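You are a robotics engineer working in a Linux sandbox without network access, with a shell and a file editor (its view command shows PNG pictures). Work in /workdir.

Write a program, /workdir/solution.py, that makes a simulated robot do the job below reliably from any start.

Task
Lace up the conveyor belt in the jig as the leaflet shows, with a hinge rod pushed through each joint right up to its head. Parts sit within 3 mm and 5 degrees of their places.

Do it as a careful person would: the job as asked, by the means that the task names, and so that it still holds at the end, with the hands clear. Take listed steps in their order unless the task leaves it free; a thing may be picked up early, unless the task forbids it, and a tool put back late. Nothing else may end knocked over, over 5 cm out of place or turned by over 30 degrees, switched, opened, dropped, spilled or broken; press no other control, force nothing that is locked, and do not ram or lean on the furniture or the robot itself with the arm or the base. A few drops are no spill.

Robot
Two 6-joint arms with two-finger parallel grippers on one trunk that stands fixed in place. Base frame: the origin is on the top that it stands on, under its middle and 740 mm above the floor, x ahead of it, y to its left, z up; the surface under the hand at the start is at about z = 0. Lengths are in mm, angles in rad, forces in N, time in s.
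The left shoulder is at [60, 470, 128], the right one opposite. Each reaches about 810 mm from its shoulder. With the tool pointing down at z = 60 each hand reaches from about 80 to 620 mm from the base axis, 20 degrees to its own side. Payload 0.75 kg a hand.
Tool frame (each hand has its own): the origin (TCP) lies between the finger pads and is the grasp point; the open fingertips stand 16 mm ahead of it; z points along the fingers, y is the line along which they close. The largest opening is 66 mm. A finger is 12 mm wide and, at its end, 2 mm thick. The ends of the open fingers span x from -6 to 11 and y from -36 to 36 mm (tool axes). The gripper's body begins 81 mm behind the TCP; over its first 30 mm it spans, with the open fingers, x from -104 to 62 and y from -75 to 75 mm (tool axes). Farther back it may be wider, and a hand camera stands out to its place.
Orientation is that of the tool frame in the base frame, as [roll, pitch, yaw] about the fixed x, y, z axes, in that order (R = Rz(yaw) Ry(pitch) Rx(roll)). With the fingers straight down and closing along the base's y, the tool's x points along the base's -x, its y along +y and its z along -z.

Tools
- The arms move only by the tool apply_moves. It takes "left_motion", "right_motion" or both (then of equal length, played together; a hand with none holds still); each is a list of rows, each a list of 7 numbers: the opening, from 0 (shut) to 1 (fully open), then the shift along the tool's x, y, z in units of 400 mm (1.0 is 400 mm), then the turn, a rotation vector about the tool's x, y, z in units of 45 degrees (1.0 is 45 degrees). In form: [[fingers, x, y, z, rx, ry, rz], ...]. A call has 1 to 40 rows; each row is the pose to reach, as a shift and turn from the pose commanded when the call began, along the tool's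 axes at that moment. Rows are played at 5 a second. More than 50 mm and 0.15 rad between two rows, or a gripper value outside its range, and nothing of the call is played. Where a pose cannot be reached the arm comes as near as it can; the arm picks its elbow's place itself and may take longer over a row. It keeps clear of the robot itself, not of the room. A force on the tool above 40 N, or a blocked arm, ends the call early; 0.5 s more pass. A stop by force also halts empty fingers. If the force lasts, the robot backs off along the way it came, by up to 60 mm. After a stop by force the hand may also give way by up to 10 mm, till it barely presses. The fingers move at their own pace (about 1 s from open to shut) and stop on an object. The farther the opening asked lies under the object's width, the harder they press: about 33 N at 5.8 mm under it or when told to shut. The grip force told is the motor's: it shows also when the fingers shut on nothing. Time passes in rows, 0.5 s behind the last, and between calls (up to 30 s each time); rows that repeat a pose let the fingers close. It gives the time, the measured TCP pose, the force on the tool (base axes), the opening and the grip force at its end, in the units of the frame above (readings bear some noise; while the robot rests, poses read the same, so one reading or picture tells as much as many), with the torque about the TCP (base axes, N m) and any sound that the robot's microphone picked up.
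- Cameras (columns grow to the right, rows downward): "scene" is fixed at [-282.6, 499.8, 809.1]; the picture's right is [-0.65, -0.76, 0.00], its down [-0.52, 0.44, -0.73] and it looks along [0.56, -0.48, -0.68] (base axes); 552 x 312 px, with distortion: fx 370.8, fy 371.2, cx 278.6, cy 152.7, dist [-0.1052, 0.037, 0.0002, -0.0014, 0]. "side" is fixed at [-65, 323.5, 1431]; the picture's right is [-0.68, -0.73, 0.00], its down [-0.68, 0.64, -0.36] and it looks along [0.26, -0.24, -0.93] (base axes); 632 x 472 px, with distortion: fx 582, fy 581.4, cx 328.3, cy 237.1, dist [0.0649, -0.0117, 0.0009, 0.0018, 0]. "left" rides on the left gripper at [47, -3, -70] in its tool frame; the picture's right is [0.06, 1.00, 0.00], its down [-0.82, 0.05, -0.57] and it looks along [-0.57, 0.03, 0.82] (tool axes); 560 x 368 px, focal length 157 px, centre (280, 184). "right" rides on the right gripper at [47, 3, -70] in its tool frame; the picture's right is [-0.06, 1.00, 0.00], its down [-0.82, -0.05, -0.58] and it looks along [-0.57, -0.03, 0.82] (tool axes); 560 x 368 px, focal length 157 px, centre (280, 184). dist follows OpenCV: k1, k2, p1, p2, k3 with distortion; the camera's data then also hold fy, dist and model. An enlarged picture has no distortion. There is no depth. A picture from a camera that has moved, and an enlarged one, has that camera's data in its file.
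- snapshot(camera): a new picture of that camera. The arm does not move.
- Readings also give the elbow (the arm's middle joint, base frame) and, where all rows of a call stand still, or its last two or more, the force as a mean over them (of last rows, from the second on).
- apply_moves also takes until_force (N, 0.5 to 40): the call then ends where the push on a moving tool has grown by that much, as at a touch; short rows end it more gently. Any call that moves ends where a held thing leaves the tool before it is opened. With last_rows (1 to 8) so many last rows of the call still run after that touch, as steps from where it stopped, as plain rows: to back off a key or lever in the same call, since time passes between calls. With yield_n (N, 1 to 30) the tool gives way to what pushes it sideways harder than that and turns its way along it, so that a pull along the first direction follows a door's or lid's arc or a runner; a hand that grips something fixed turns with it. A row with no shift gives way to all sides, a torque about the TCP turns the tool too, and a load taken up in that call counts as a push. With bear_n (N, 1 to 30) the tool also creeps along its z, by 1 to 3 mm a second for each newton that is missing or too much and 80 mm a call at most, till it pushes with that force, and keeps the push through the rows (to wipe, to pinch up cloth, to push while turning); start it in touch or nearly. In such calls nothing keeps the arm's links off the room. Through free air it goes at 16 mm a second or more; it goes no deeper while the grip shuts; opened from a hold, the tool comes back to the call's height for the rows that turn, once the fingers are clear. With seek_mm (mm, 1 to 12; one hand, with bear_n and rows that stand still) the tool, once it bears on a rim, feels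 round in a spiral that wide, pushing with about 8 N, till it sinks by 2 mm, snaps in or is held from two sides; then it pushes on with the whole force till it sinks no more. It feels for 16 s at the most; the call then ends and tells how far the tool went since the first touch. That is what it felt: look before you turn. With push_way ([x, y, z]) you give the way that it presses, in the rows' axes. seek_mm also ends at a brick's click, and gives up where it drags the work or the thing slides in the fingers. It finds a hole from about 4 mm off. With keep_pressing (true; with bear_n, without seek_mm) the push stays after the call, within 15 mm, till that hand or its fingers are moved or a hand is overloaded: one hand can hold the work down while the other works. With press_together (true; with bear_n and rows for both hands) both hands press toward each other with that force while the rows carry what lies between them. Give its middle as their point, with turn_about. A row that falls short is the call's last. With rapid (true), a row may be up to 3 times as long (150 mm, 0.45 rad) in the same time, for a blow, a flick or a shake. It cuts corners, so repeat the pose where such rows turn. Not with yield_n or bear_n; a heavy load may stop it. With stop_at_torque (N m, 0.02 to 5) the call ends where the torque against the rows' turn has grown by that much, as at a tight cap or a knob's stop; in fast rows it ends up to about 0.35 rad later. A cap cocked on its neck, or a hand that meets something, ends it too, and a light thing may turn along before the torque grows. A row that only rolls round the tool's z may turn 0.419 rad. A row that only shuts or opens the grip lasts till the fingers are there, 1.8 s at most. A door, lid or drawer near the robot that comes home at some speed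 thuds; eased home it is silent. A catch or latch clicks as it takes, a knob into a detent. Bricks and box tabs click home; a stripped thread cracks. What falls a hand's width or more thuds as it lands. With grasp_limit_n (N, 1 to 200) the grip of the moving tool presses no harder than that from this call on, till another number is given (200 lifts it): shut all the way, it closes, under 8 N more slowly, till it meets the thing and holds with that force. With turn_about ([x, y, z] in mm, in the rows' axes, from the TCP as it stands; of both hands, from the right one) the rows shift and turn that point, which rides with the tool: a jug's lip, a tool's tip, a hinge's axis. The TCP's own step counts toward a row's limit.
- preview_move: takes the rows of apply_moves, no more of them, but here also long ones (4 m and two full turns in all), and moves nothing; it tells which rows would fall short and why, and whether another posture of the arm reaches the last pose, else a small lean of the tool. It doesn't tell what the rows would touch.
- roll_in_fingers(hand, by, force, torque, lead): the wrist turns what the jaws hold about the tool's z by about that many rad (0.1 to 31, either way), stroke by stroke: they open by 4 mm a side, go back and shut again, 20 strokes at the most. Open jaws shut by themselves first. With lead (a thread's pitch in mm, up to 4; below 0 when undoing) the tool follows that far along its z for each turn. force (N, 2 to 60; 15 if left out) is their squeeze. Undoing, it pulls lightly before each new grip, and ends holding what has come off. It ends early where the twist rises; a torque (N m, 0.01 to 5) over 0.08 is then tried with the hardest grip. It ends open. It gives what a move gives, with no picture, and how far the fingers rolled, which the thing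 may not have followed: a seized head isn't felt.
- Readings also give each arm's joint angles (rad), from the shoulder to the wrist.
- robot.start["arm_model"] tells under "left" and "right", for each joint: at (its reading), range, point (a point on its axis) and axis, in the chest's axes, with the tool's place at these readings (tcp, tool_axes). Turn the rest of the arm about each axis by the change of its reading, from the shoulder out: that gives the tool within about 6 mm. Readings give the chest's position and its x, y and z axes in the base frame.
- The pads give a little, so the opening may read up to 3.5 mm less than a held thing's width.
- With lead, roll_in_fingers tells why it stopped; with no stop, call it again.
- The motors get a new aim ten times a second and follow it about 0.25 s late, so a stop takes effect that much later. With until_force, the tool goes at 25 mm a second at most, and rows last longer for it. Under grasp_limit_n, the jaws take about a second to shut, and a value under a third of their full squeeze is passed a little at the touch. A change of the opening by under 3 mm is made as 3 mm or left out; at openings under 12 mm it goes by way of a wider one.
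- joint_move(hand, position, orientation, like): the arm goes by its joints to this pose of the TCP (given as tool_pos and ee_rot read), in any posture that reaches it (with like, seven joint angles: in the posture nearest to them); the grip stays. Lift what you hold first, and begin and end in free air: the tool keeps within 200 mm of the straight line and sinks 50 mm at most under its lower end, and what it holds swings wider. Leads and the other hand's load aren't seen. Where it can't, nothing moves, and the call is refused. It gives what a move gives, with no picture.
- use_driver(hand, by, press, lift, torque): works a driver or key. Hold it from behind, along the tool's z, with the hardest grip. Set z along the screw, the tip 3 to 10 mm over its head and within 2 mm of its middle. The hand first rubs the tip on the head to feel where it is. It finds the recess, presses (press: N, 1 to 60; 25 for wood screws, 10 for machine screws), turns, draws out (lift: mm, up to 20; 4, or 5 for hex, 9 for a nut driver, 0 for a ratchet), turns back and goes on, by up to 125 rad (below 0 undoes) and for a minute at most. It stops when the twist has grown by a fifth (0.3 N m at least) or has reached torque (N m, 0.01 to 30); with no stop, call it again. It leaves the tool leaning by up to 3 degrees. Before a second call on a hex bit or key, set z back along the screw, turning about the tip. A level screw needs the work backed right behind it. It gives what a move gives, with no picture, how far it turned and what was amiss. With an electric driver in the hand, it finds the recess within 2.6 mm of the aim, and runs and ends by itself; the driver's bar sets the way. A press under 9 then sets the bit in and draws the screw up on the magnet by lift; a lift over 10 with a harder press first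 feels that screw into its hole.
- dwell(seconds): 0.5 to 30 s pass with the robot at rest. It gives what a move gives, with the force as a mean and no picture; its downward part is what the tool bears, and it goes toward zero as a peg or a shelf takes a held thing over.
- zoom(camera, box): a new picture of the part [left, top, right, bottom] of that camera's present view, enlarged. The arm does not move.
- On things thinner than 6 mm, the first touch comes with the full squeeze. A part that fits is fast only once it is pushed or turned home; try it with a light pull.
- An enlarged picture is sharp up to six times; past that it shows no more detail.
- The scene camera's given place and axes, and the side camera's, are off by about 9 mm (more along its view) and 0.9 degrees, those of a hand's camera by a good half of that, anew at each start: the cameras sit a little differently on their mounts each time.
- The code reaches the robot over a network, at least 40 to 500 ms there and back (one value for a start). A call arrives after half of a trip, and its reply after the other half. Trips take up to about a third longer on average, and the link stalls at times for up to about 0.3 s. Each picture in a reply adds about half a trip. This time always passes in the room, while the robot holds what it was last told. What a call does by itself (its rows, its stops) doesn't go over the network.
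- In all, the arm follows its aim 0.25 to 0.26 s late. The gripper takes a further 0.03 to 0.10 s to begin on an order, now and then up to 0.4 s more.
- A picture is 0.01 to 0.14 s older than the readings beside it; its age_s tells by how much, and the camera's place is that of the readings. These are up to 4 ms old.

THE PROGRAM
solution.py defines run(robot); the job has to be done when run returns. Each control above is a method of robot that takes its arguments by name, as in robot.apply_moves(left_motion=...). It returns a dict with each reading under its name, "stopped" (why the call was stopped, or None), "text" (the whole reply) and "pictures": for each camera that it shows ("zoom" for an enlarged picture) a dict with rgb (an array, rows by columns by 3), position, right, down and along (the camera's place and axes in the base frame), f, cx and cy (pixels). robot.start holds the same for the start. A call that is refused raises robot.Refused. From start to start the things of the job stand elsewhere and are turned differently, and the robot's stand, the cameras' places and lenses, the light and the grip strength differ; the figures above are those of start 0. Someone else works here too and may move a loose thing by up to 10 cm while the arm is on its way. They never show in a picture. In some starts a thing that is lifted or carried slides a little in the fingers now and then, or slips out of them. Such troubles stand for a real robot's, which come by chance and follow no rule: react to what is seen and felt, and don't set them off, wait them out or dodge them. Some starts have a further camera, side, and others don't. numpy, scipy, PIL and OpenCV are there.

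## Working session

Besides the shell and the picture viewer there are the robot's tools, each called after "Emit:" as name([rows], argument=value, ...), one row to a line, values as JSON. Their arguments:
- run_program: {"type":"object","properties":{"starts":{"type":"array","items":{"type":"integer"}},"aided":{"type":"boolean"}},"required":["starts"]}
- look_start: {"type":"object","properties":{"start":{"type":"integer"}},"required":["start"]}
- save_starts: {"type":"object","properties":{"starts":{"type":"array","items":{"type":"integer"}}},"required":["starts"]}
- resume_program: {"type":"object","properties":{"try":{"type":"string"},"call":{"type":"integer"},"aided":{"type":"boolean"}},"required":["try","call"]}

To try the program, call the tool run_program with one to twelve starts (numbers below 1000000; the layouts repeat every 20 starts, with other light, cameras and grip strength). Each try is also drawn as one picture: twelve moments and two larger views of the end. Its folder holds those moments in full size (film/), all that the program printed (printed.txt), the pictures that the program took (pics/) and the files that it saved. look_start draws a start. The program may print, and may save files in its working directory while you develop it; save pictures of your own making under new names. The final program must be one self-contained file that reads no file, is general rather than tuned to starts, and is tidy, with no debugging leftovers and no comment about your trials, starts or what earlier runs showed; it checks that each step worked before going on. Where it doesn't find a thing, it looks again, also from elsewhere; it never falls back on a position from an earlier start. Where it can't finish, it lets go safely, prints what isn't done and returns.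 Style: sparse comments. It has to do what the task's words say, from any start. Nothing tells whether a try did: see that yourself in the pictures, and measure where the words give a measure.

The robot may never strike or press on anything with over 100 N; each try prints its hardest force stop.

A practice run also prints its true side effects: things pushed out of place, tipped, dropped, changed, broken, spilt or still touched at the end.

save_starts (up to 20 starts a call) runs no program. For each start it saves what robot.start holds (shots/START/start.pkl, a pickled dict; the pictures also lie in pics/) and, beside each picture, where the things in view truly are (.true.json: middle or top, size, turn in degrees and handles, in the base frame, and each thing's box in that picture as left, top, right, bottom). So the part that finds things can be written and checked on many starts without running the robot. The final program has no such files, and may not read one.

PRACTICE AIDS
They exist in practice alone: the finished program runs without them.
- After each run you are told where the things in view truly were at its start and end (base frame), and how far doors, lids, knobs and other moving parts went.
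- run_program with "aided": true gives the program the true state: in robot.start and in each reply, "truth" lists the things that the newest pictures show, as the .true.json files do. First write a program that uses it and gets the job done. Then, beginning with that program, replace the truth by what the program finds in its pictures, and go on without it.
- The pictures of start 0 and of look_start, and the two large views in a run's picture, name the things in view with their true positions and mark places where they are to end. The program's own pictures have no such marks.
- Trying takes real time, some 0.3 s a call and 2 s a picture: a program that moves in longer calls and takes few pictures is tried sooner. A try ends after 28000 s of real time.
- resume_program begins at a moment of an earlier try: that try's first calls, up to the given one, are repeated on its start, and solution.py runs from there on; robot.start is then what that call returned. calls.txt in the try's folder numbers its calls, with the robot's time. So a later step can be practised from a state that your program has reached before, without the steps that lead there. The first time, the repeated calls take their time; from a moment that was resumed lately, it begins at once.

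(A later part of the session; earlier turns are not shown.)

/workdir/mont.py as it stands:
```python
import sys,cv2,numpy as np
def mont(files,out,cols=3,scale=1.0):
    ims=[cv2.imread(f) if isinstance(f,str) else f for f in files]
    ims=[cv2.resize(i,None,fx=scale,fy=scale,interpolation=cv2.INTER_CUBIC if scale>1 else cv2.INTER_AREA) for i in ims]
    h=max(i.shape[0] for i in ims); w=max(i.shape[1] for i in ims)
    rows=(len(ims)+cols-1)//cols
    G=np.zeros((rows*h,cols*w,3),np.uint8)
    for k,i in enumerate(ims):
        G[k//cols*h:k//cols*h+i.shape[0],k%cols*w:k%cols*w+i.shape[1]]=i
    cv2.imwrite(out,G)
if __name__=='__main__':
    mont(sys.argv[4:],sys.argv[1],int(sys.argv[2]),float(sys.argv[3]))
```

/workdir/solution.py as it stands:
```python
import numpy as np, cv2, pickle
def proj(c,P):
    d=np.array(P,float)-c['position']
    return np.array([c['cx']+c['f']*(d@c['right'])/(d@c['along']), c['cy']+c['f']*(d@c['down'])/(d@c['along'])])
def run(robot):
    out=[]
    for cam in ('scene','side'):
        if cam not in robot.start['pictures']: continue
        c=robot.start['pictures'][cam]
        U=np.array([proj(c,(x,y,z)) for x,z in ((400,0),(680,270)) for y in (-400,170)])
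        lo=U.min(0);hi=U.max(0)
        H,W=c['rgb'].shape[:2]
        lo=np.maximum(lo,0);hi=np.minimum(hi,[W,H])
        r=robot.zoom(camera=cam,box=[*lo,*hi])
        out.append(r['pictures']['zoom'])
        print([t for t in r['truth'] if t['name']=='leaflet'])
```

Emit:
run_program(starts=[0,1,2,3,4,5,6,7,8,9,10,11], aided=true)

```text
start 0: the program ran to its end; ended at 1 s after 2 calls; force stops 0; side effects: none; picture: runs/004_start0/film.png
truly, at the start (base frame, mm): flight module middle [263.0, 316.0, 26.0], turned 25.0 degrees; hinge rod middle [349.0, -331.0, 25.0], turned -29.0 degrees; flat belt module middle [153.0, 104.0, 8.0], turned 46.0 degrees; hinge rod middle [381.0, -349.0, 25.0], turned 151.0 degrees; flat belt module middle [325.0, 160.0, 8.0], turned -77.0 degrees; hinge rod middle [412.0, -366.0, 25.0], turned 151.0 degrees; flight module middle [500.0, 170.0, 26.0], turned -92.0 degrees; hinge rod middle [442.0, -383.0, 25.0], turned 151.0 degrees; flat belt module middle [421.0, 208.0, 8.0], turned -93.0 degrees; hinge rod middle [473.0, -400.0, 25.0], turned 151.0 degrees; rod rack middle [411.0, -366.0, 13.0], turned -119.0 degrees; family tray lid middle [355.0, 745.0, 14.0], turned 0.0 degrees; probe chart middle [634.0, -905.0, 133.0], turned -90.0 degrees
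truly, at the end (base frame, mm): flight module middle [263.0, 316.0, 26.0], turned 25.0 degrees; hinge rod middle [349.0, -331.0, 25.0], turned -29.0 degrees; flat belt module middle [153.0, 104.0, 8.0], turned 46.0 degrees; hinge rod middle [381.0, -349.0, 25.0], turned 151.0 degrees; flat belt module middle [325.0, 160.0, 8.0], turned -77.0 degrees; hinge rod middle [412.0, -366.0, 25.0], turned 151.0 degrees; flight module middle [500.0, 170.0, 26.0], turned -92.0 degrees; hinge rod middle [442.0, -383.0, 25.0], turned 151.0 degrees; flat belt module middle [421.0, 208.0, 8.0], turned -93.0 degrees; hinge rod middle [473.0, -400.0, 25.0], turned 151.0 degrees; rod rack middle [411.0, -366.0, 13.0], turned -119.0 degrees; family tray lid middle [355.0, 745.0, 14.0], turned 0.0 degrees; probe chart middle [634.0, -905.0, 133.0], turned -90.0 degrees
[]
[]

start 1: the program ran to its end; ended at 1 s after 2 calls; force stops 0; side effects: none; picture: runs/004_start1/film.png
truly, at the start (base frame, mm): flight module middle [295.0, 432.0, 26.0], turned -147.0 degrees; hinge rod middle [256.0, -262.0, 25.0], turned -11.0 degrees; flat belt module middle [175.0, 269.0, 8.0], turned 101.0 degrees; hinge rod middle [292.0, -269.0, 25.0], turned 169.0 degrees; flat belt module middle [267.0, 202.0, 8.0], turned -97.0 degrees; hinge rod middle [326.0, -275.0, 25.0], turned 169.0 degrees; flight module middle [450.0, 296.0, 26.0], turned 87.0 degrees; hinge rod middle [361.0, -282.0, 25.0], turned 169.0 degrees; flat belt module middle [357.0, 231.0, 8.0], turned -90.0 degrees; hinge rod middle [395.0, -288.0, 25.0], turned 169.0 degrees; rod rack middle [326.0, -276.0, 13.0], turned -101.0 degrees; probe chart middle [584.0, -855.0, 133.0], turned -90.0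 degrees; leaflet middle [568.0, -78.0, 133.0], turned -92.0 degrees
truly, at the end (base frame, mm): flight module middle [295.0, 432.0, 26.0], turned -147.0 degrees; hinge rod middle [256.0, -262.0, 25.0], turned -11.0 degrees; flat belt module middle [175.0, 269.0, 8.0], turned 101.0 degrees; hinge rod middle [292.0, -269.0, 25.0], turned 169.0 degrees; flat belt module middle [267.0, 202.0, 8.0], turned -97.0 degrees; hinge rod middle [326.0, -275.0, 25.0], turned 169.0 degrees; flight module middle [450.0, 296.0, 26.0], turned 87.0 degrees; hinge rod middle [361.0, -282.0, 25.0], turned 169.0 degrees; flat belt module middle [357.0, 231.0, 8.0], turned -90.0 degrees; hinge rod middle [395.0, -288.0, 25.0], turned 169.0 degrees; rod rack middle [326.0, -276.0, 13.0], turned -101.0 degrees; leaflet middle [568.0, -78.0, 133.0], turned -92.0 degrees; probe chart middle [584.0, -855.0, 133.0], turned -90.0 degrees
[{'name': 'leaflet', 'centre': [568.0, -78.0, 133.0], 'size': [420.0, 193.0, 265.0], 'yaw': -92.0, 'tilt': 0, 'foot_top_z': [0.0, 265.0]}]
[{'name': 'leaflet', 'centre': [568.0, -78.0, 133.0], 'size': [420.0, 193.0, 265.0], 'yaw': -92.0, 'tilt': 0, 'foot_top_z': [0.0, 265.0]}]

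start 2: the program ran to its end; ended at 1 s after 2 calls; force stops 0; side effects: none; picture: runs/004_start2/film.png
truly, at the start (base frame, mm): flight module middle [332.0, 437.0, 26.0], turned 32.0 degrees; hinge rod middle [264.0, -263.0, 25.0], turned -11.0 degrees; flat belt module middle [108.0, 170.0, 8.0], turned 134.0 degrees; hinge rod middle [299.0, -270.0, 25.0], turned 169.0 degrees; flat belt module middle [273.0, 232.0, 8.0], turned -76.0 degrees; hinge rod middle [334.0, -277.0, 25.0], turned 169.0 degrees; flight module middle [500.0, 220.0, 26.0], turned -92.0 degrees; hinge rod middle [368.0, -284.0, 25.0], turned 169.0 degrees; flat belt module middle [393.0, 234.0, 8.0], turned -65.0 degrees; hinge rod middle [402.0, -290.0, 25.0], turned 169.0 degrees; rod rack middle [333.0, -277.0, 13.0], turned -101.0 degrees; family tray lid middle [355.0, 795.0, 14.0], turned 0.0 degrees
truly, at the end (base frame, mm): flight module middle [332.0, 437.0, 26.0], turned 32.0 degrees; hinge rod middle [264.0, -263.0, 25.0], turned -11.0 degrees; flat belt module middle [108.0, 170.0, 8.0], turned 134.0 degrees; hinge rod middle [299.0, -270.0, 25.0], turned 169.0 degrees; flat belt module middle [273.0, 232.0, 8.0], turned -76.0 degrees; hinge rod middle [334.0, -277.0, 25.0], turned 169.0 degrees; flight module middle [500.0, 220.0, 26.0], turned -92.0 degrees; hinge rod middle [368.0, -284.0, 25.0], turned 169.0 degrees; flat belt module middle [393.0, 234.0, 8.0], turned -65.0 degrees; hinge rod middle [402.0, -290.0, 25.0], turned 169.0 degrees; rod rack middle [333.0, -277.0, 13.0], turned -101.0 degrees; family tray lid middle [355.0, 795.0, 14.0], turned 0.0 degrees
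[]
[]

start 3: the program ran to its end; ended at 1 s after 2 calls; force stops 0; side effects: none; picture: runs/004_start3/film.png
truly, at the start (base frame, mm): flight module middle [350.0, 436.0, 26.0], turned -27.0 degrees; hinge rod middle [219.0, -227.0, 25.0], turned 11.0 degrees; flat belt module middle [176.0, -65.0, 8.0], turned 179.0 degrees; hinge rod middle [255.0, -219.0, 25.0], turned -169.0 degrees; flat belt module middle [319.0, 283.0, 8.0], turned -68.0 degrees; hinge rod middle [289.0, -213.0, 25.0], turned -169.0 degrees; flight module middle [508.0, 324.0, 26.0], turned -173.0 degrees; hinge rod middle [324.0, -206.0, 25.0], turned -169.0 degrees; flat belt module middle [41.0, 224.0, 8.0], turned -173.0 degrees; hinge rod middle [358.0, -199.0, 25.0], turned -169.0 degrees; rod rack middle [289.0, -213.0, 13.0], turned -79.0 degrees; probe chart middle [534.0, -805.0, 133.0], turned -90.0 degrees; family tray lid middle [255.0, 845.0, 14.0], turned 0.0 degrees
truly, at the end (base frame, mm): flight module middle [350.0, 436.0, 26.0], turned -27.0 degrees; hinge rod middle [219.0, -227.0, 25.0], turned 11.0 degrees; flat belt module middle [176.0, -65.0, 8.0], turned 179.0 degrees; hinge rod middle [255.0, -219.0, 25.0], turned -169.0 degrees; flat belt module middle [319.0, 283.0, 8.0], turned -68.0 degrees; hinge rod middle [289.0, -213.0, 25.0], turned -169.0 degrees; flight module middle [508.0, 324.0, 26.0], turned -173.0 degrees; hinge rod middle [324.0, -206.0, 25.0], turned -169.0 degrees; flat belt module middle [41.0, 224.0, 8.0], turned -173.0 degrees; hinge rod middle [358.0, -199.0, 25.0], turned -169.0 degrees; rod rack middle [289.0, -213.0, 13.0], turned -79.0 degrees; probe chart middle [534.0, -805.0, 133.0], turned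 -90.0 degrees; family tray lid middle [255.0, 845.0, 14.0], turned 0.0 degrees
[]
[]

start 4: the program ran to its end; ended at 1 s after 2 calls; force stops 0; side effects: none; picture: runs/004_start4/film.png
truly, at the start (base frame, mm): flight module middle [294.0, 396.0, 26.0], turned 5.0 degrees; hinge rod middle [326.0, -268.0, 25.0], turned -9.0 degrees; flat belt module middle [91.0, 56.0, 8.0], turned -87.0 degrees; hinge rod middle [362.0, -273.0, 25.0], turned 171.0 degrees; flat belt module middle [424.0, -126.0, 8.0], turned -8.0 degrees; hinge rod middle [397.0, -278.0, 25.0], turned 171.0 degrees; flight module middle [556.0, 315.0, 26.0], turned 177.0 degrees; hinge rod middle [432.0, -283.0, 25.0], turned 171.0 degrees; flat belt module middle [285.0, 256.0, 8.0], turned 167.0 degrees; hinge rod middle [466.0, -288.0, 25.0], turned 171.0 degrees; rod rack middle [396.0, -279.0, 13.0], turned -99.0 degrees; leaflet middle [636.0, -58.0, 133.0], turned -93.0 degrees
truly, at the end (base frame, mm): flight module middle [294.0, 396.0, 26.0], turned 5.0 degrees; hinge rod middle [326.0, -268.0, 25.0], turned -9.0 degrees; flat belt module middle [91.0, 56.0, 8.0], turned -87.0 degrees; hinge rod middle [362.0, -273.0, 25.0], turned 171.0 degrees; flat belt module middle [424.0, -126.0, 8.0], turned -8.0 degrees; hinge rod middle [397.0, -278.0, 25.0], turned 171.0 degrees; flight module middle [556.0, 315.0, 26.0], turned 177.0 degrees; hinge rod middle [432.0, -283.0, 25.0], turned 171.0 degrees; flat belt module middle [285.0, 256.0, 8.0], turned 167.0 degrees; hinge rod middle [466.0, -288.0, 25.0], turned 171.0 degrees; rod rack middle [396.0, -279.0, 13.0], turned -99.0 degrees; leaflet middle [636.0, -58.0, 133.0], turned -93.0 degrees
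[{'name': 'leaflet', 'centre': [636.0, -58.0, 133.0], 'size': [420.0, 193.0, 265.0], 'yaw': -93.0, 'tilt': 0, 'foot_top_z': [0.0, 265.0]}]
[{'name': 'leaflet', 'centre': [636.0, -58.0, 133.0], 'size': [420.0, 193.0, 265.0], 'yaw': -93.0, 'tilt': 0, 'foot_top_z': [0.0, 265.0]}]

start 5: the program ran to its end; ended at 1 s after 2 calls; force stops 0; side effects: none; picture: runs/004_start5/film.png
truly, at the start (base frame, mm): flight module middle [379.0, 362.0, 26.0], turned 3.0 degrees; hinge rod middle [288.0, -431.0, 25.0], turned 20.0 degrees; flat belt module middle [208.0, 236.0, 8.0], turned -81.0 degrees; hinge rod middle [322.0, -418.0, 25.0], turned -160.0 degrees; flat belt module middle [127.0, 51.0, 8.0], turned 83.0 degrees; hinge rod middle [355.0, -406.0, 25.0], turned -160.0 degrees; flight module middle [444.0, 225.0, 26.0], turned -88.0 degrees; hinge rod middle [388.0, -394.0, 25.0], turned -160.0 degrees; flat belt module middle [343.0, 165.0, 8.0], turned -73.0 degrees; hinge rod middle [421.0, -382.0, 25.0], turned -160.0 degrees; rod rack middle [355.0, -407.0, 13.0], turned -70.0 degrees; family tray lid middle [305.0, 795.0, 14.0], turned 0.0 degrees; probe chart middle [584.0, -855.0, 133.0], turned -90.0 degrees
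truly, at the end (base frame, mm): flight module middle [379.0, 362.0, 26.0], turned 3.0 degrees; hinge rod middle [288.0, -431.0, 25.0], turned 20.0 degrees; flat belt module middle [208.0, 236.0, 8.0], turned -81.0 degrees; hinge rod middle [322.0, -418.0, 25.0], turned -160.0 degrees; flat belt module middle [127.0, 51.0, 8.0], turned 83.0 degrees; hinge rod middle [355.0, -406.0, 25.0], turned -160.0 degrees; flight module middle [444.0, 225.0, 26.0], turned -88.0 degrees; hinge rod middle [388.0, -394.0, 25.0], turned -160.0 degrees; flat belt module middle [343.0, 165.0, 8.0], turned -73.0 degrees; hinge rod middle [421.0, -382.0, 25.0], turned -160.0 degrees; rod rack middle [355.0, -407.0, 13.0], turned -70.0 degrees; family tray lid middle [305.0, 795.0, 14.0], turned 0.0 degrees; probe chart middle [584.0, -855.0, 133.0], turned -90.0 degrees
[]
[]

start 6: the program ran to its end; ended at 1 s after 2 calls; force stops 0; side effects: none; picture: runs/004_start6/film.png
truly, at the start (base frame, mm): flight module middle [432.0, 466.0, 26.0], turned 121.0 degrees; hinge rod middle [281.0, -268.0, 25.0], turned 20.0 degrees; flat belt module middle [240.0, 263.0, 8.0], turned -89.0 degrees; hinge rod middle [315.0, -255.0, 25.0], turned -160.0 degrees; flat belt module middle [93.0, 167.0, 8.0], turned -95.0 degrees; hinge rod middle [348.0, -243.0, 25.0], turned -160.0 degrees; flight module middle [351.0, 224.0, 26.0], turned 107.0 degrees; hinge rod middle [381.0, -231.0, 25.0], turned -160.0 degrees; flat belt module middle [360.0, -76.0, 8.0], turned 173.0 degrees; hinge rod middle [414.0, -219.0, 25.0], turned -160.0 degrees; rod rack middle [347.0, -244.0, 13.0], turned -70.0 degrees; probe chart middle [634.0, -805.0, 133.0], turned -90.0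 degrees
truly, at the end (base frame, mm): flight module middle [432.0, 466.0, 26.0], turned 121.0 degrees; hinge rod middle [281.0, -268.0, 25.0], turned 20.0 degrees; flat belt module middle [240.0, 263.0, 8.0], turned -89.0 degrees; hinge rod middle [315.0, -255.0, 25.0], turned -160.0 degrees; flat belt module middle [93.0, 167.0, 8.0], turned -95.0 degrees; hinge rod middle [348.0, -243.0, 25.0], turned -160.0 degrees; flight module middle [351.0, 224.0, 26.0], turned 107.0 degrees; hinge rod middle [381.0, -231.0, 25.0], turned -160.0 degrees; flat belt module middle [360.0, -76.0, 8.0], turned 173.0 degrees; hinge rod middle [414.0, -219.0, 25.0], turned -160.0 degrees; rod rack middle [347.0, -244.0, 13.0], turned -70.0 degrees; probe chart middle [634.0, -805.0, 133.0], turned -90.0 degrees
[]
[]

start 7: the program ran to its end; ended at 0 s after 2 calls; force stops 0; side effects: none; picture: runs/004_start7/film.png
truly, at the start (base frame, mm): flight module middle [241.0, 410.0, 26.0], turned 130.0 degrees; hinge rod middle [197.0, -331.0, 25.0], turned -14.0 degrees; flat belt module middle [125.0, 100.0, 8.0], turned 29.0 degrees; hinge rod middle [232.0, -340.0, 25.0], turned 166.0 degrees; flat belt module middle [303.0, 224.0, 8.0], turned -73.0 degrees; hinge rod middle [266.0, -348.0, 25.0], turned 166.0 degrees; flight module middle [550.0, 275.0, 26.0], turned -115.0 degrees; hinge rod middle [300.0, -357.0, 25.0], turned 166.0 degrees; flat belt module middle [398.0, 175.0, 8.0], turned 90.0 degrees; hinge rod middle [334.0, -365.0, 25.0], turned 166.0 degrees; rod rack middle [265.0, -349.0, 13.0], turned -104.0 degrees
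truly, at the end (base frame, mm): flight module middle [241.0, 410.0, 26.0], turned 130.0 degrees; hinge rod middle [197.0, -331.0, 25.0], turned -14.0 degrees; flat belt module middle [125.0, 100.0, 8.0], turned 29.0 degrees; hinge rod middle [232.0, -340.0, 25.0], turned 166.0 degrees; flat belt module middle [303.0, 224.0, 8.0], turned -73.0 degrees; hinge rod middle [266.0, -348.0, 25.0], turned 166.0 degrees; flight module middle [550.0, 275.0, 26.0], turned -115.0 degrees; hinge rod middle [300.0, -357.0, 25.0], turned 166.0 degrees; flat belt module middle [398.0, 175.0, 8.0], turned 90.0 degrees; hinge rod middle [334.0, -365.0, 25.0], turned 166.0 degrees; rod rack middle [265.0, -349.0, 13.0], turned -104.0 degrees
[]
[]

start 8: the program ran to its end; ended at 1 s after 2 calls; force stops 0; side effects: none; picture: runs/004_start8/film.png
truly, at the start (base frame, mm): flight module middle [91.0, 248.0, 26.0], turned 4.0 degrees; hinge rod middle [213.0, -327.0, 25.0], turned 15.0 degrees; flat belt module middle [103.0, 88.0, 8.0], turned -104.0 degrees; hinge rod middle [248.0, -318.0, 25.0], turned -165.0 degrees; flat belt module middle [315.0, 148.0, 8.0], turned 91.0 degrees; hinge rod middle [282.0, -309.0, 25.0], turned -165.0 degrees; flight module middle [449.0, 216.0, 26.0], turned 130.0 degrees; hinge rod middle [316.0, -300.0, 25.0], turned -165.0 degrees; flat belt module middle [310.0, 356.0, 8.0], turned -103.0 degrees; hinge rod middle [350.0, -291.0, 25.0], turned -165.0 degrees; rod rack middle [282.0, -310.0, 13.0], turned -75.0 degrees; leaflet middle [571.0, -104.0, 133.0], turned -95.0 degrees
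truly, at the end (base frame, mm): flight module middle [91.0, 248.0, 26.0], turned 4.0 degrees; hinge rod middle [213.0, -327.0, 25.0], turned 15.0 degrees; flat belt module middle [103.0, 88.0, 8.0], turned -104.0 degrees; hinge rod middle [248.0, -318.0, 25.0], turned -165.0 degrees; flat belt module middle [315.0, 148.0, 8.0], turned 91.0 degrees; hinge rod middle [282.0, -309.0, 25.0], turned -165.0 degrees; flight module middle [449.0, 216.0, 26.0], turned 130.0 degrees; hinge rod middle [316.0, -300.0, 25.0], turned -165.0 degrees; flat belt module middle [310.0, 356.0, 8.0], turned -103.0 degrees; hinge rod middle [350.0, -291.0, 25.0], turned -165.0 degrees; rod rack middle [282.0, -310.0, 13.0], turned -75.0 degrees; leaflet middle [571.0, -104.0, 133.0], turned -95.0 degrees
[{'name': 'leaflet', 'centre': [571.0, -104.0, 133.0], 'size': [420.0, 193.0, 265.0], 'yaw': -95.0, 'tilt': 0, 'foot_top_z': [0.0, 265.0]}]
[{'name': 'leaflet', 'centre': [571.0, -104.0, 133.0], 'size': [420.0, 193.0, 265.0], 'yaw': -95.0, 'tilt': 0, 'foot_top_z': [0.0, 265.0]}]

start 9: the program ran to its end; ended at 1 s after 2 calls; force stops 0; side effects: none; picture: runs/004_start9/film.png
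truly, at the start (base frame, mm): flight module middle [272.0, 400.0, 26.0], turned 144.0 degrees; hinge rod middle [153.0, -338.0, 25.0], turned 26.0 degrees; flat belt module middle [99.0, 128.0, 8.0], turned -158.0 degrees; hinge rod middle [185.0, -322.0, 25.0], turned -154.0 degrees; flat belt module middle [237.0, 179.0, 8.0], turned -94.0 degrees; hinge rod middle [217.0, -306.0, 25.0], turned -154.0 degrees; flight module middle [548.0, 154.0, 26.0], turned 55.0 degrees; hinge rod middle [248.0, -290.0, 25.0], turned -154.0 degrees; flat belt module middle [370.0, 174.0, 8.0], turned -107.0 degrees; hinge rod middle [279.0, -275.0, 25.0], turned -154.0 degrees; rod rack middle [216.0, -307.0, 13.0], turned -64.0 degrees; family tray lid middle [305.0, 745.0, 14.0], turned 0.0 degrees; leaflet middle [571.0, -173.0, 133.0], turned -96.0 degrees
truly, at the end (base frame, mm): flight module middle [272.0, 400.0, 26.0], turned 144.0 degrees; hinge rod middle [153.0, -338.0, 25.0], turned 26.0 degrees; flat belt module middle [99.0, 128.0, 8.0], turned -158.0 degrees; hinge rod middle [185.0, -322.0, 25.0], turned -154.0 degrees; flat belt module middle [237.0, 179.0, 8.0], turned -94.0 degrees; hinge rod middle [217.0, -306.0, 25.0], turned -154.0 degrees; flight module middle [548.0, 154.0, 26.0], turned 55.0 degrees; hinge rod middle [248.0, -290.0, 25.0], turned -154.0 degrees; flat belt module middle [370.0, 174.0, 8.0], turned -107.0 degrees; hinge rod middle [279.0, -275.0, 25.0], turned -154.0 degrees; rod rack middle [216.0, -307.0, 13.0], turned -64.0 degrees; family tray lid middle [305.0, 745.0, 14.0], turned 0.0 degrees; leaflet middle [571.0, -173.0, 133.0], turned -96.0 degrees
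[{'name': 'leaflet', 'centre': [571.0, -173.0, 133.0], 'size': [420.0, 193.0, 265.0], 'yaw': -96.0, 'tilt': 0, 'foot_top_z': [0.0, 265.0]}]
[{'name': 'leaflet', 'centre': [571.0, -173.0, 133.0], 'size': [420.0, 193.0, 265.0], 'yaw': -96.0, 'tilt': 0, 'foot_top_z': [0.0, 265.0]}]

start 10: the program ran to its end; ended at 0 s after 2 calls; force stops 0; side effects: none; picture: runs/004_start10/film.png
truly, at the start (base frame, mm): flight module middle [347.0, 328.0, 26.0], turned 20.0 degrees; hinge rod middle [247.0, -470.0, 25.0], turned 18.0 degrees; flat belt module middle [38.0, 119.0, 8.0], turned -158.0 degrees; hinge rod middle [282.0, -459.0, 25.0], turned -162.0 degrees; flat belt module middle [181.0, 142.0, 8.0], turned -92.0 degrees; hinge rod middle [315.0, -448.0, 25.0], turned -162.0 degrees; flight module middle [341.0, 180.0, 26.0], turned -89.0 degrees; hinge rod middle [348.0, -438.0, 25.0], turned -162.0 degrees; flat belt module middle [260.0, 157.0, 8.0], turned -91.0 degrees; hinge rod middle [382.0, -427.0, 25.0], turned -162.0 degrees; rod rack middle [315.0, -449.0, 13.0], turned -72.0 degrees; leaflet middle [489.0, -75.0, 133.0], turned -90.0 degrees
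truly, at the end (base frame, mm): flight module middle [347.0, 328.0, 26.0], turned 20.0 degrees; hinge rod middle [247.0, -470.0, 25.0], turned 18.0 degrees; flat belt module middle [38.0, 119.0, 8.0], turned -158.0 degrees; hinge rod middle [282.0, -459.0, 25.0], turned -162.0 degrees; flat belt module middle [181.0, 142.0, 8.0], turned -92.0 degrees; hinge rod middle [315.0, -448.0, 25.0], turned -162.0 degrees; flight module middle [341.0, 180.0, 26.0], turned -89.0 degrees; hinge rod middle [348.0, -438.0, 25.0], turned -162.0 degrees; flat belt module middle [260.0, 157.0, 8.0], turned -91.0 degrees; hinge rod middle [382.0, -427.0, 25.0], turned -162.0 degrees; rod rack middle [315.0, -449.0, 13.0], turned -72.0 degrees; leaflet middle [489.0, -75.0, 133.0], turned -90.0 degrees
[{'name': 'leaflet', 'centre': [489.0, -75.0, 133.0], 'size': [420.0, 193.0, 265.0], 'yaw': -90.0, 'tilt': 0, 'foot_top_z': [0.0, 265.0]}]
[{'name': 'leaflet', 'centre': [489.0, -75.0, 133.0], 'size': [420.0, 193.0, 265.0], 'yaw': -90.0, 'tilt': 0, 'foot_top_z': [0.0, 265.0]}]

start 11: the program ran to its end; ended at 0 s after 2 calls; force stops 0; side effects: none; picture: runs/004_start11/film.png
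truly, at the start (base frame, mm): flight module middle [237.0, 354.0, 26.0], turned 158.0 degrees; hinge rod middle [169.0, -266.0, 25.0], turned -9.0 degrees; flat belt module middle [72.0, 180.0, 8.0], turned 179.0 degrees; hinge rod middle [205.0, -271.0, 25.0], turned 171.0 degrees; flat belt module middle [195.0, 193.0, 8.0], turned -93.0 degrees; hinge rod middle [240.0, -277.0, 25.0], turned 171.0 degrees; flight module middle [450.0, 230.0, 26.0], turned -47.0 degrees; hinge rod middle [275.0, -282.0, 25.0], turned 171.0 degrees; flat belt module middle [318.0, 165.0, 8.0], turned -86.0 degrees; hinge rod middle [309.0, -288.0, 25.0], turned 171.0 degrees; rod rack middle [239.0, -277.0, 13.0], turned -99.0 degrees; leaflet middle [519.0, -102.0, 133.0], turned -93.0 degrees
truly, at the end (base frame, mm): flight module middle [237.0, 354.0, 26.0], turned 158.0 degrees; hinge rod middle [169.0, -266.0, 25.0], turned -9.0 degrees; flat belt module middle [72.0, 180.0, 8.0], turned 179.0 degrees; hinge rod middle [205.0, -271.0, 25.0], turned 171.0 degrees; flat belt module middle [195.0, 193.0, 8.0], turned -93.0 degrees; hinge rod middle [240.0, -277.0, 25.0], turned 171.0 degrees; flight module middle [450.0, 230.0, 26.0], turned -47.0 degrees; hinge rod middle [275.0, -282.0, 25.0], turned 171.0 degrees; flat belt module middle [318.0, 165.0, 8.0], turned -86.0 degrees; hinge rod middle [309.0, -288.0, 25.0], turned 171.0 degrees; rod rack middle [239.0, -277.0, 13.0], turned -99.0 degrees; leaflet middle [519.0, -102.0, 133.0], turned -93.0 degrees
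[{'name': 'leaflet', 'centre': [519.0, -102.0, 133.0], 'size': [420.0, 193.0, 265.0], 'yaw': -93.0, 'tilt': 0, 'foot_top_z': [0.0, 265.0]}]
[{'name': 'leaflet', 'centre': [519.0, -102.0, 133.0], 'size': [420.0, 193.0, 265.0], 'yaw': -93.0, 'tilt': 0, 'foot_top_z': [0.0, 265.0]}]
```

```bash
cd /workdir; python3 mont.py pics/a.png 3 1 $(for s in 0 1 2 3 4 5 6 7 8 9 10 11; do echo runs/004_start$s/pics/002_zoom.png; done)
```

```text
(no output)
```

View /workdir/pics/a.png

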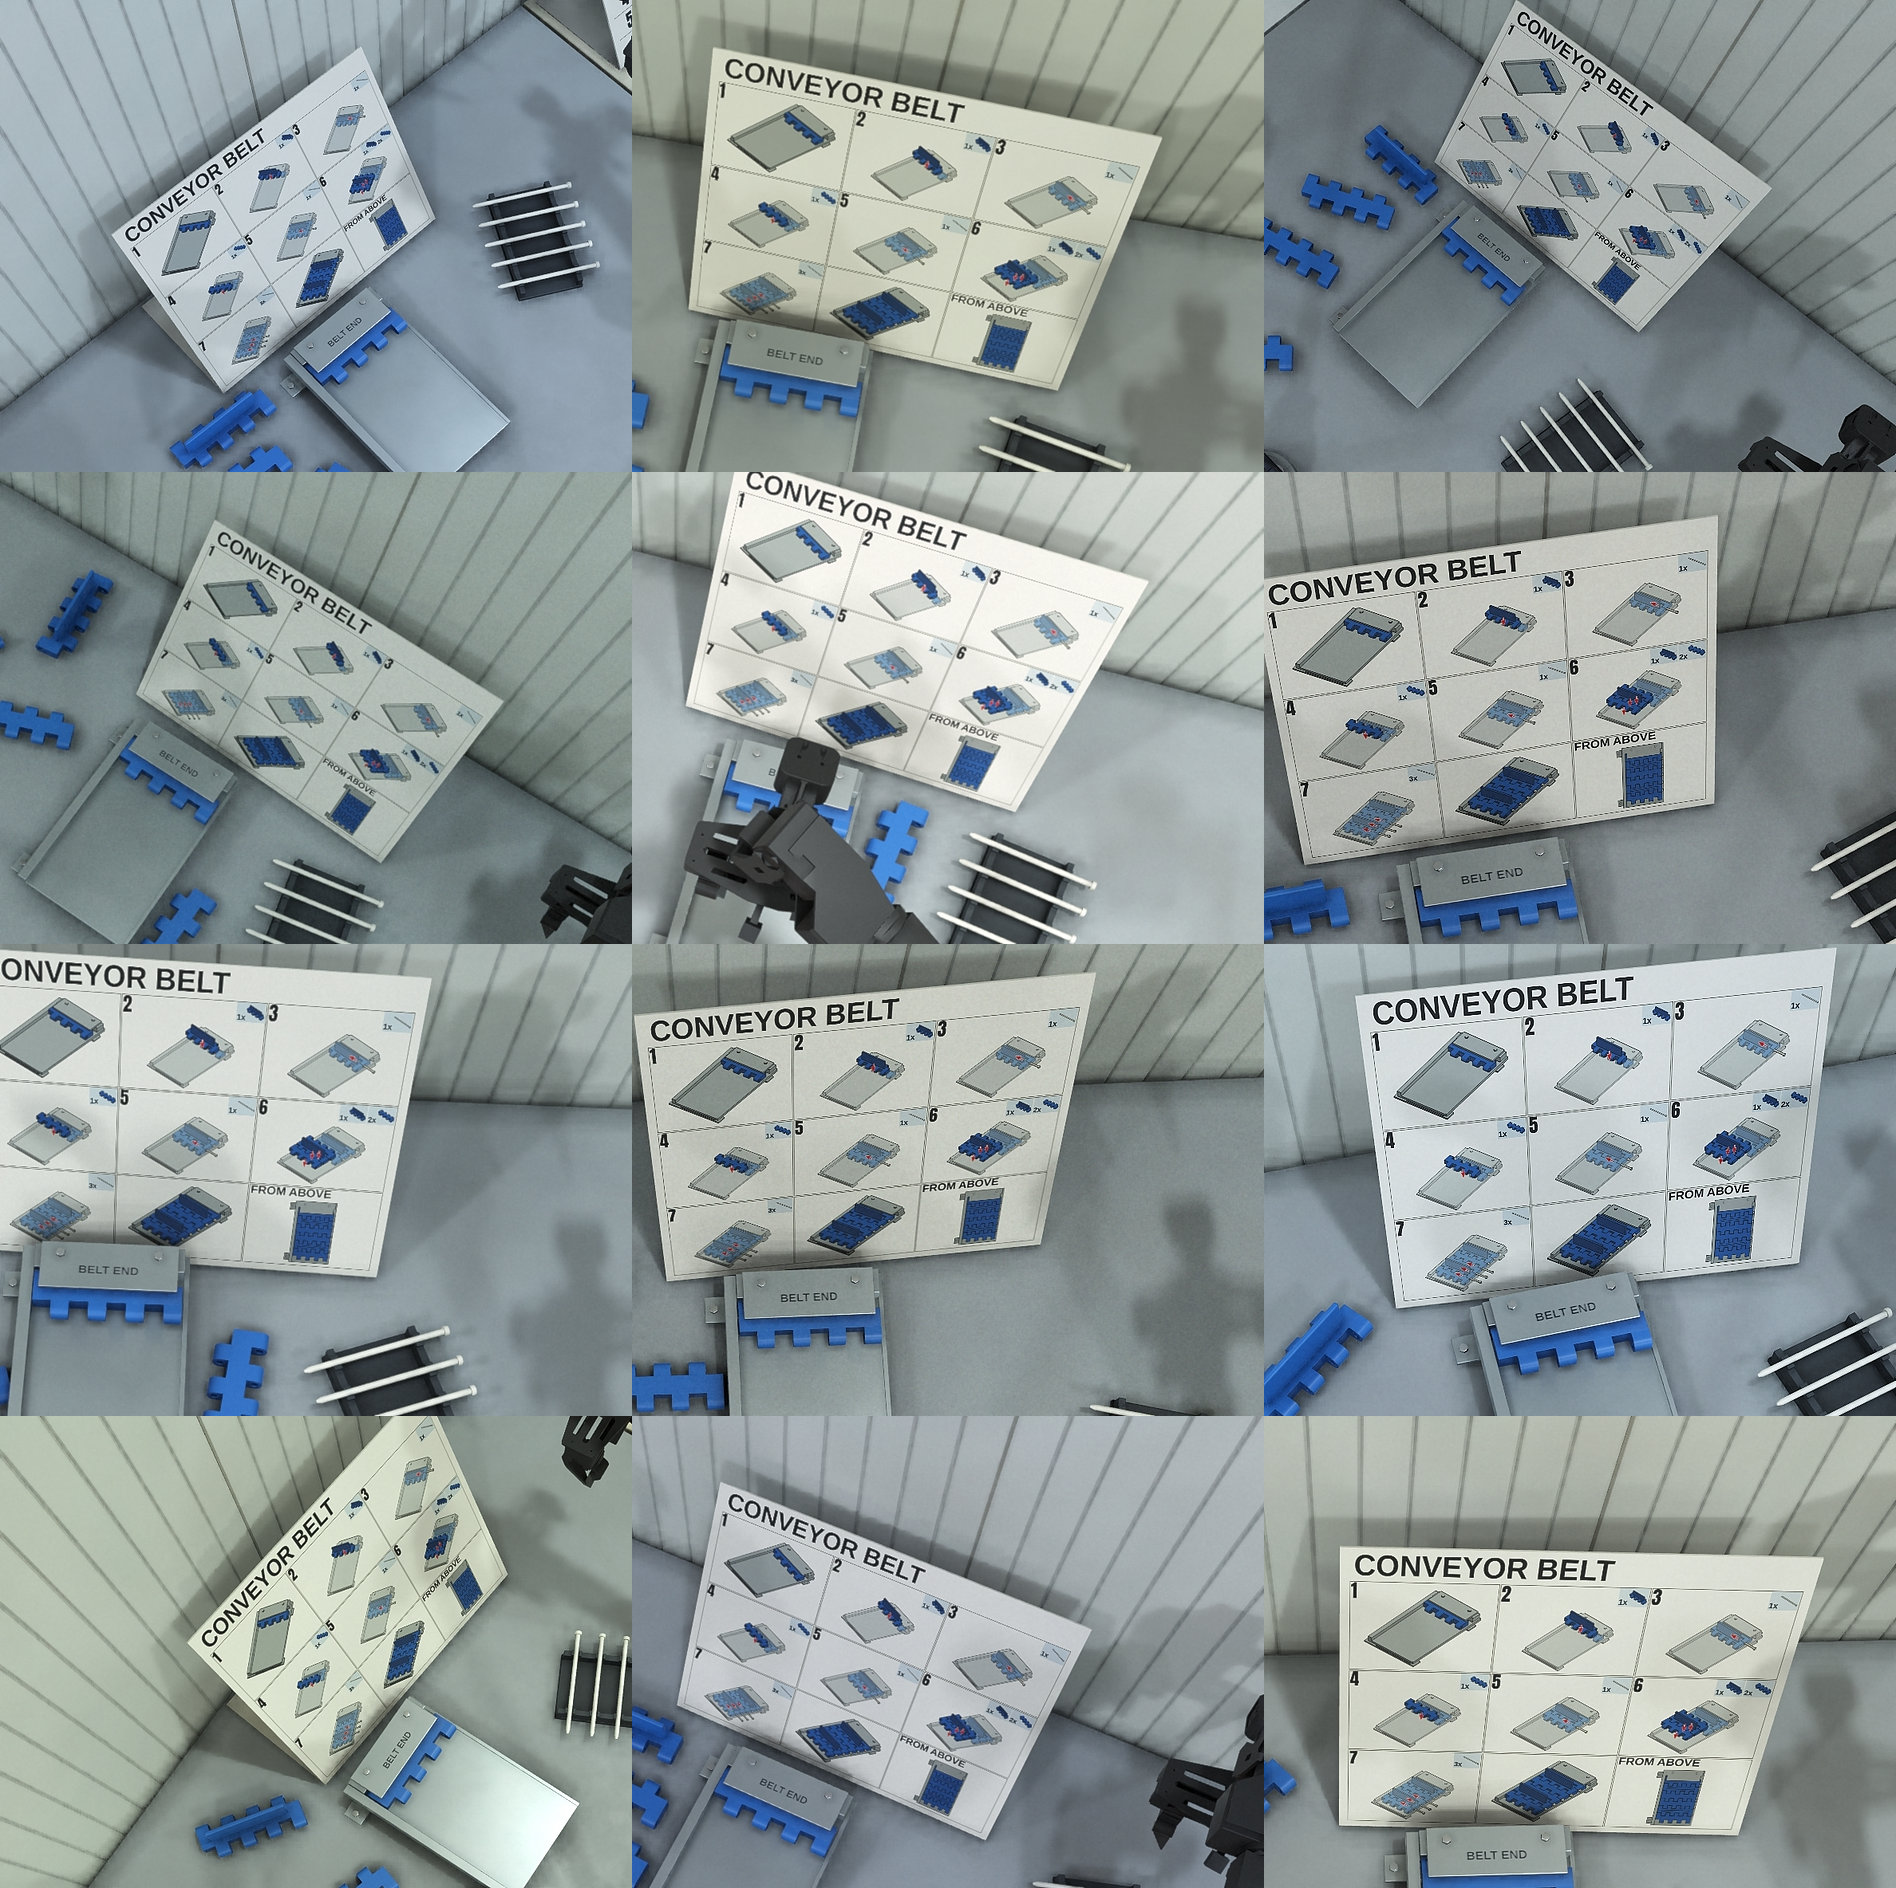

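```bash
cd /workdir; cat > lib0.py <<'EOF'
import numpy as np, cv2, pickle, time
from scipy.spatial.transform import Rotation as Rot
R0=np.diag([-1.,1,-1])
def Rz(a): return Rot.from_rotvec([0,0,a]).as_matrix()
def Ry(a): return Rot.from_rotvec([0,a,0]).as_matrix()
def Rx(a): return Rot.from_rotvec([a,0,0]).as_matrix()
def down(h,pitch=0): return Rz(np.radians(h))@Ry(-np.radians(pitch))@R0
def proj(c,P):
    d=np.array(P,float)-c['position']
    return np.array([c['cx']+c['f']*(d@c['right'])/(d@c['along']), c['cy']+c['f']*(d@c['down'])/(d@c['along'])])
LOG=[]
class Arm:
    def __init__(s,robot,side):
        s.r=robot;s.side=side;s.last=robot.start
        s.p,s.R=s.read();s.g=1.0
    def read(s):
        return np.array(s.last[s.side+'_tool_pos']),Rot.from_euler('xyz',s.last[s.side+'_ee_rot']).as_matrix()
    def go(s,p=None,R=None,g=None,step=30,turn=.12,hold=0,**kw):
        p=s.p if p is None else np.array(p,float);R=s.R if R is None else R;g=s.g if g is None else g
        d=s.R.T@(p-s.p);w=Rot.from_matrix(s.R.T@R).as_rotvec()
        n=int(max(1,np.ceil(np.linalg.norm(d)/step),np.ceil(np.linalg.norm(w)/turn)))
        rows=[[g,*(d*k/n/400),*(w*k/n/(np.pi/4))] for k in list(range(1,n+1))+[n]*hold]
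        s.last=s.r.apply_moves(**{s.side+'_motion':rows},**kw)
        s.p,s.R,s.g=p,R,g
        q,Q=s.read()
        print(s.side,'cmd',p.round(1),'err',(q-p).round(1),np.degrees(Rot.from_matrix(Q@R.T).as_rotvec()).round(1),'F',s.last[s.side+'_ft_force'],'q',s.last[s.side+'_joint angles'],'w',s.last[s.side+'_grip_width'],s.last['stopped'],list(s.last.get('pictures',{})))
        LOG.append((s.side,p,R,{k:v for k,v in s.last.items() if k!='pictures'}))
        return s.last
def zoomat(robot,cam,c,P,k):
    u=proj(c,P);H,W=c['rgb'].shape[:2]
    x=np.clip(u[0],W/k/2,W-W/k/2);y=np.clip(u[1],H/k/2,H-H/k/2)
    return robot.zoom(camera=cam,box=[x-W/k/2,y-H/k/2,x+W/k/2,y+H/k/2])['pictures']['zoom']
EOF
cat > e1.py <<'EOF'
def run(robot):
    c=robot.start['pictures']['side']
    for P in ((520,-50,50),(520,-210,50),(560,-210,130),(370,20,20),(250,20,20),(450,296,16),(357,231,16),(326,-275,25)):
        zoomat(robot,'side',c,P,6 if P[0]>400 else 4.5)
    L=Arm(robot,'left');Rr=Arm(robot,'right')
    r=L.go((330,230,130),down(0));print(r['text'])
    r=L.go((360,230,90),down(0))
    c=robot.snapshot(camera='left')['pictures']['left']
    zoomat(robot,'left',c,(357,231,16),2)
    r=L.go((330,20,120),down(0))
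    c=robot.snapshot(camera='left')['pictures']['left']
    zoomat(robot,'left',c,(360,20,16),2)
    L.go((300,300,250),down(0))
    Rr.go((330,-300,200),down(90))
    Rr.go((330,-120,90),down(90))
    c=robot.snapshot(camera='right')['pictures']['right']
    zoomat(robot,'right',c,(350,-60,20),3)
    Rr.go(g=6/66)
    c=robot.snapshot(camera='right')['pictures']['right']
    zoomat(robot,'right',c,(330,0,90),3)
    pickle.dump(LOG,open('log.pkl','wb'))
EOF
cat lib0.py e1.py > solution.py
```

```text
(no output)
```

Emit:
run_program(starts=[1])

```text
start 1: the program ran to its end; ended at 20 s after 23 calls; force stops 0; side effects: none; picture: runs/005_start1/film.png
truly, at the start (base frame, mm): flight module middle [295.0, 432.0, 26.0], turned -147.0 degrees; hinge rod middle [256.0, -262.0, 25.0], turned -11.0 degrees; flat belt module middle [175.0, 269.0, 8.0], turned 101.0 degrees; hinge rod middle [292.0, -269.0, 25.0], turned 169.0 degrees; flat belt module middle [267.0, 202.0, 8.0], turned -97.0 degrees; hinge rod middle [326.0, -275.0, 25.0], turned 169.0 degrees; flight module middle [450.0, 296.0, 26.0], turned 87.0 degrees; hinge rod middle [361.0, -282.0, 25.0], turned 169.0 degrees; flat belt module middle [357.0, 231.0, 8.0], turned -90.0 degrees; hinge rod middle [395.0, -288.0, 25.0], turned 169.0 degrees; rod rack middle [326.0, -276.0, 13.0], turned -101.0 degrees; probe chart middle [584.0, -855.0, 133.0], turned -90.0 degrees; leaflet middle [568.0, -78.0, 133.0], turned -92.0 degrees
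truly, at the end (base frame, mm): flight module middle [295.0, 432.0, 26.0], turned -147.0 degrees; hinge rod middle [256.0, -262.0, 25.0], turned -11.0 degrees; flat belt module middle [175.0, 269.0, 8.0], turned 101.0 degrees; hinge rod middle [292.0, -269.0, 25.0], turned 169.0 degrees; flat belt module middle [267.0, 202.0, 8.0], turned -97.0 degrees; hinge rod middle [326.0, -275.0, 25.0], turned 169.0 degrees; flight module middle [450.0, 296.0, 26.0], turned 87.0 degrees; hinge rod middle [361.0, -282.0, 25.0], turned 169.0 degrees; flat belt module middle [357.0, 231.0, 8.0], turned -90.0 degrees; hinge rod middle [395.0, -288.0, 25.0], turned 169.0 degrees; rod rack middle [326.0, -276.0, 13.0], turned -101.0 degrees; leaflet middle [568.0, -78.0, 133.0], turned -92.0 degrees
left cmd [330. 230. 130.] err [-1.6  4.2  0.1] [ 0.6  0.1 -0. ] F [-4.1, 5.3, -1.5] q [0.724, 0.049, 0.0, 1.843, -0.007, 1.258, 0.726] w 66.0 None []
time_s: 4.2
left_tool_pos: [328.4, 234.2, 130.1]
left_ee_rot: [3.131, -0.002, 3.141]
left_ft_force: [-4.1, 5.3, -1.5]
left_moment: [-0.03, 0.12, -0.11]
left_grip_width: 66.0
left_grasp_force: 0.0
left_joint angles: [0.724, 0.049, 0.0, 1.843, -0.007, 1.258, 0.726]
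left_elbow: [116.0, 421.0, 425.0]
right_tool_pos: [394.7, -468.8, 202.4]
right_ee_rot: [3.138, -0.019, 3.138]
right_ft_force: [0.0, 1.1, 0.2]
right_moment: [-0.09, -0.05, -0.04]
right_grip_width: 66.0
right_grasp_force: 0.1
right_joint angles: [0.002, -0.065, 0.0, 1.733, 0.003, 1.494, 0.003]
right_elbow: [99.9, -470.0, 431.1]
left joints allow a turn about the tool's z of: [3.665, -2.269]
chest position: [-0.0, 0.2, 128.0]
chest axes: [[1.0, 0.0, 0.0], [0.0, 1.0, 0.0], [0.0, 0.0, 1.0]]
left cmd [360. 230.  90.] err [-2.2  2.7 -1. ] [0.7 0.2 0.3] F [-5.7, 3.9, -0.8] q [0.677, 0.171, 0.0, 1.827, -0.007, 1.152, 0.684] w 66.0 None []
left cmd [330.  20. 120.] err [-0.2  3.9 -5.1] [ 1.  -0.2 -0.2] F [-5.5, 10.3, -2.4] q [1.031, 0.632, 0.0, 1.009, -0.01, 1.517, 1.028] w 66.0 None []
left cmd [300. 300. 250.] err [ 3.3 -4.7 -0.8] [ 0.5 -0.3  0.3] F [4.7, -3.6, 3.0] q [0.63, -0.195, 0.0, 1.716, -0.01, 1.623, 0.634] w 66.0 None []
right cmd [ 330. -300.  200.] err [ 0.1 -2.5 -0.9] [-0.6 -0.  -0.8] F [-5.5, -3.5, -2.8] q [0.562, -0.127, 0.0, 1.813, -0.01, 1.463, -0.995] w 66.0 None []
right cmd [ 330. -120.   90.] err [ 1.2 -5.6 -3. ] [-0.9 -0.1  0.2] F [-5.1, -6.4, -1.1] q [0.909, 0.351, 0.0, 1.569, -0.012, 1.234, -0.661] w 66.0 None []
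right cmd [ 330. -120.   90.] err [ 1.9 -4.8 -3.1] [-1.3 -0.2  0.2] F [-4.5, -6.4, -1.2] q [0.911, 0.356, 0.0, 1.56, -0.017, 1.241, -0.658] w 5.6 None []
```

```bash
cd /workdir; ls runs/005_start1/pics/*.png; P=runs/005_start1/pics; python3 mont.py pics/a.png 3 1 $P/00[1-8]_zoom.png;  python3 mont.py pics/b.png 2 1.5 $(ls $P/0[12]*.png)
```

```text
runs/005_start1/pics/000_left.png
runs/005_start1/pics/000_right.png
runs/005_start1/pics/000_scene.png
runs/005_start1/pics/000_side.png
runs/005_start1/pics/001_zoom.png
runs/005_start1/pics/002_zoom.png
runs/005_start1/pics/003_zoom.png
runs/005_start1/pics/004_zoom.png
runs/005_start1/pics/005_zoom.png
runs/005_start1/pics/006_zoom.png
runs/005_start1/pics/007_zoom.png
runs/005_start1/pics/008_zoom.png
runs/005_start1/pics/012_left.png
runs/005_start1/pics/013_zoom.png
runs/005_start1/pics/015_left.png
runs/005_start1/pics/016_zoom.png
runs/005_start1/pics/022_right.png
runs/005_start1/pics/023_zoom.png
runs/005_start1/pics/025_right.png
runs/005_start1/pics/026_zoom.png
```

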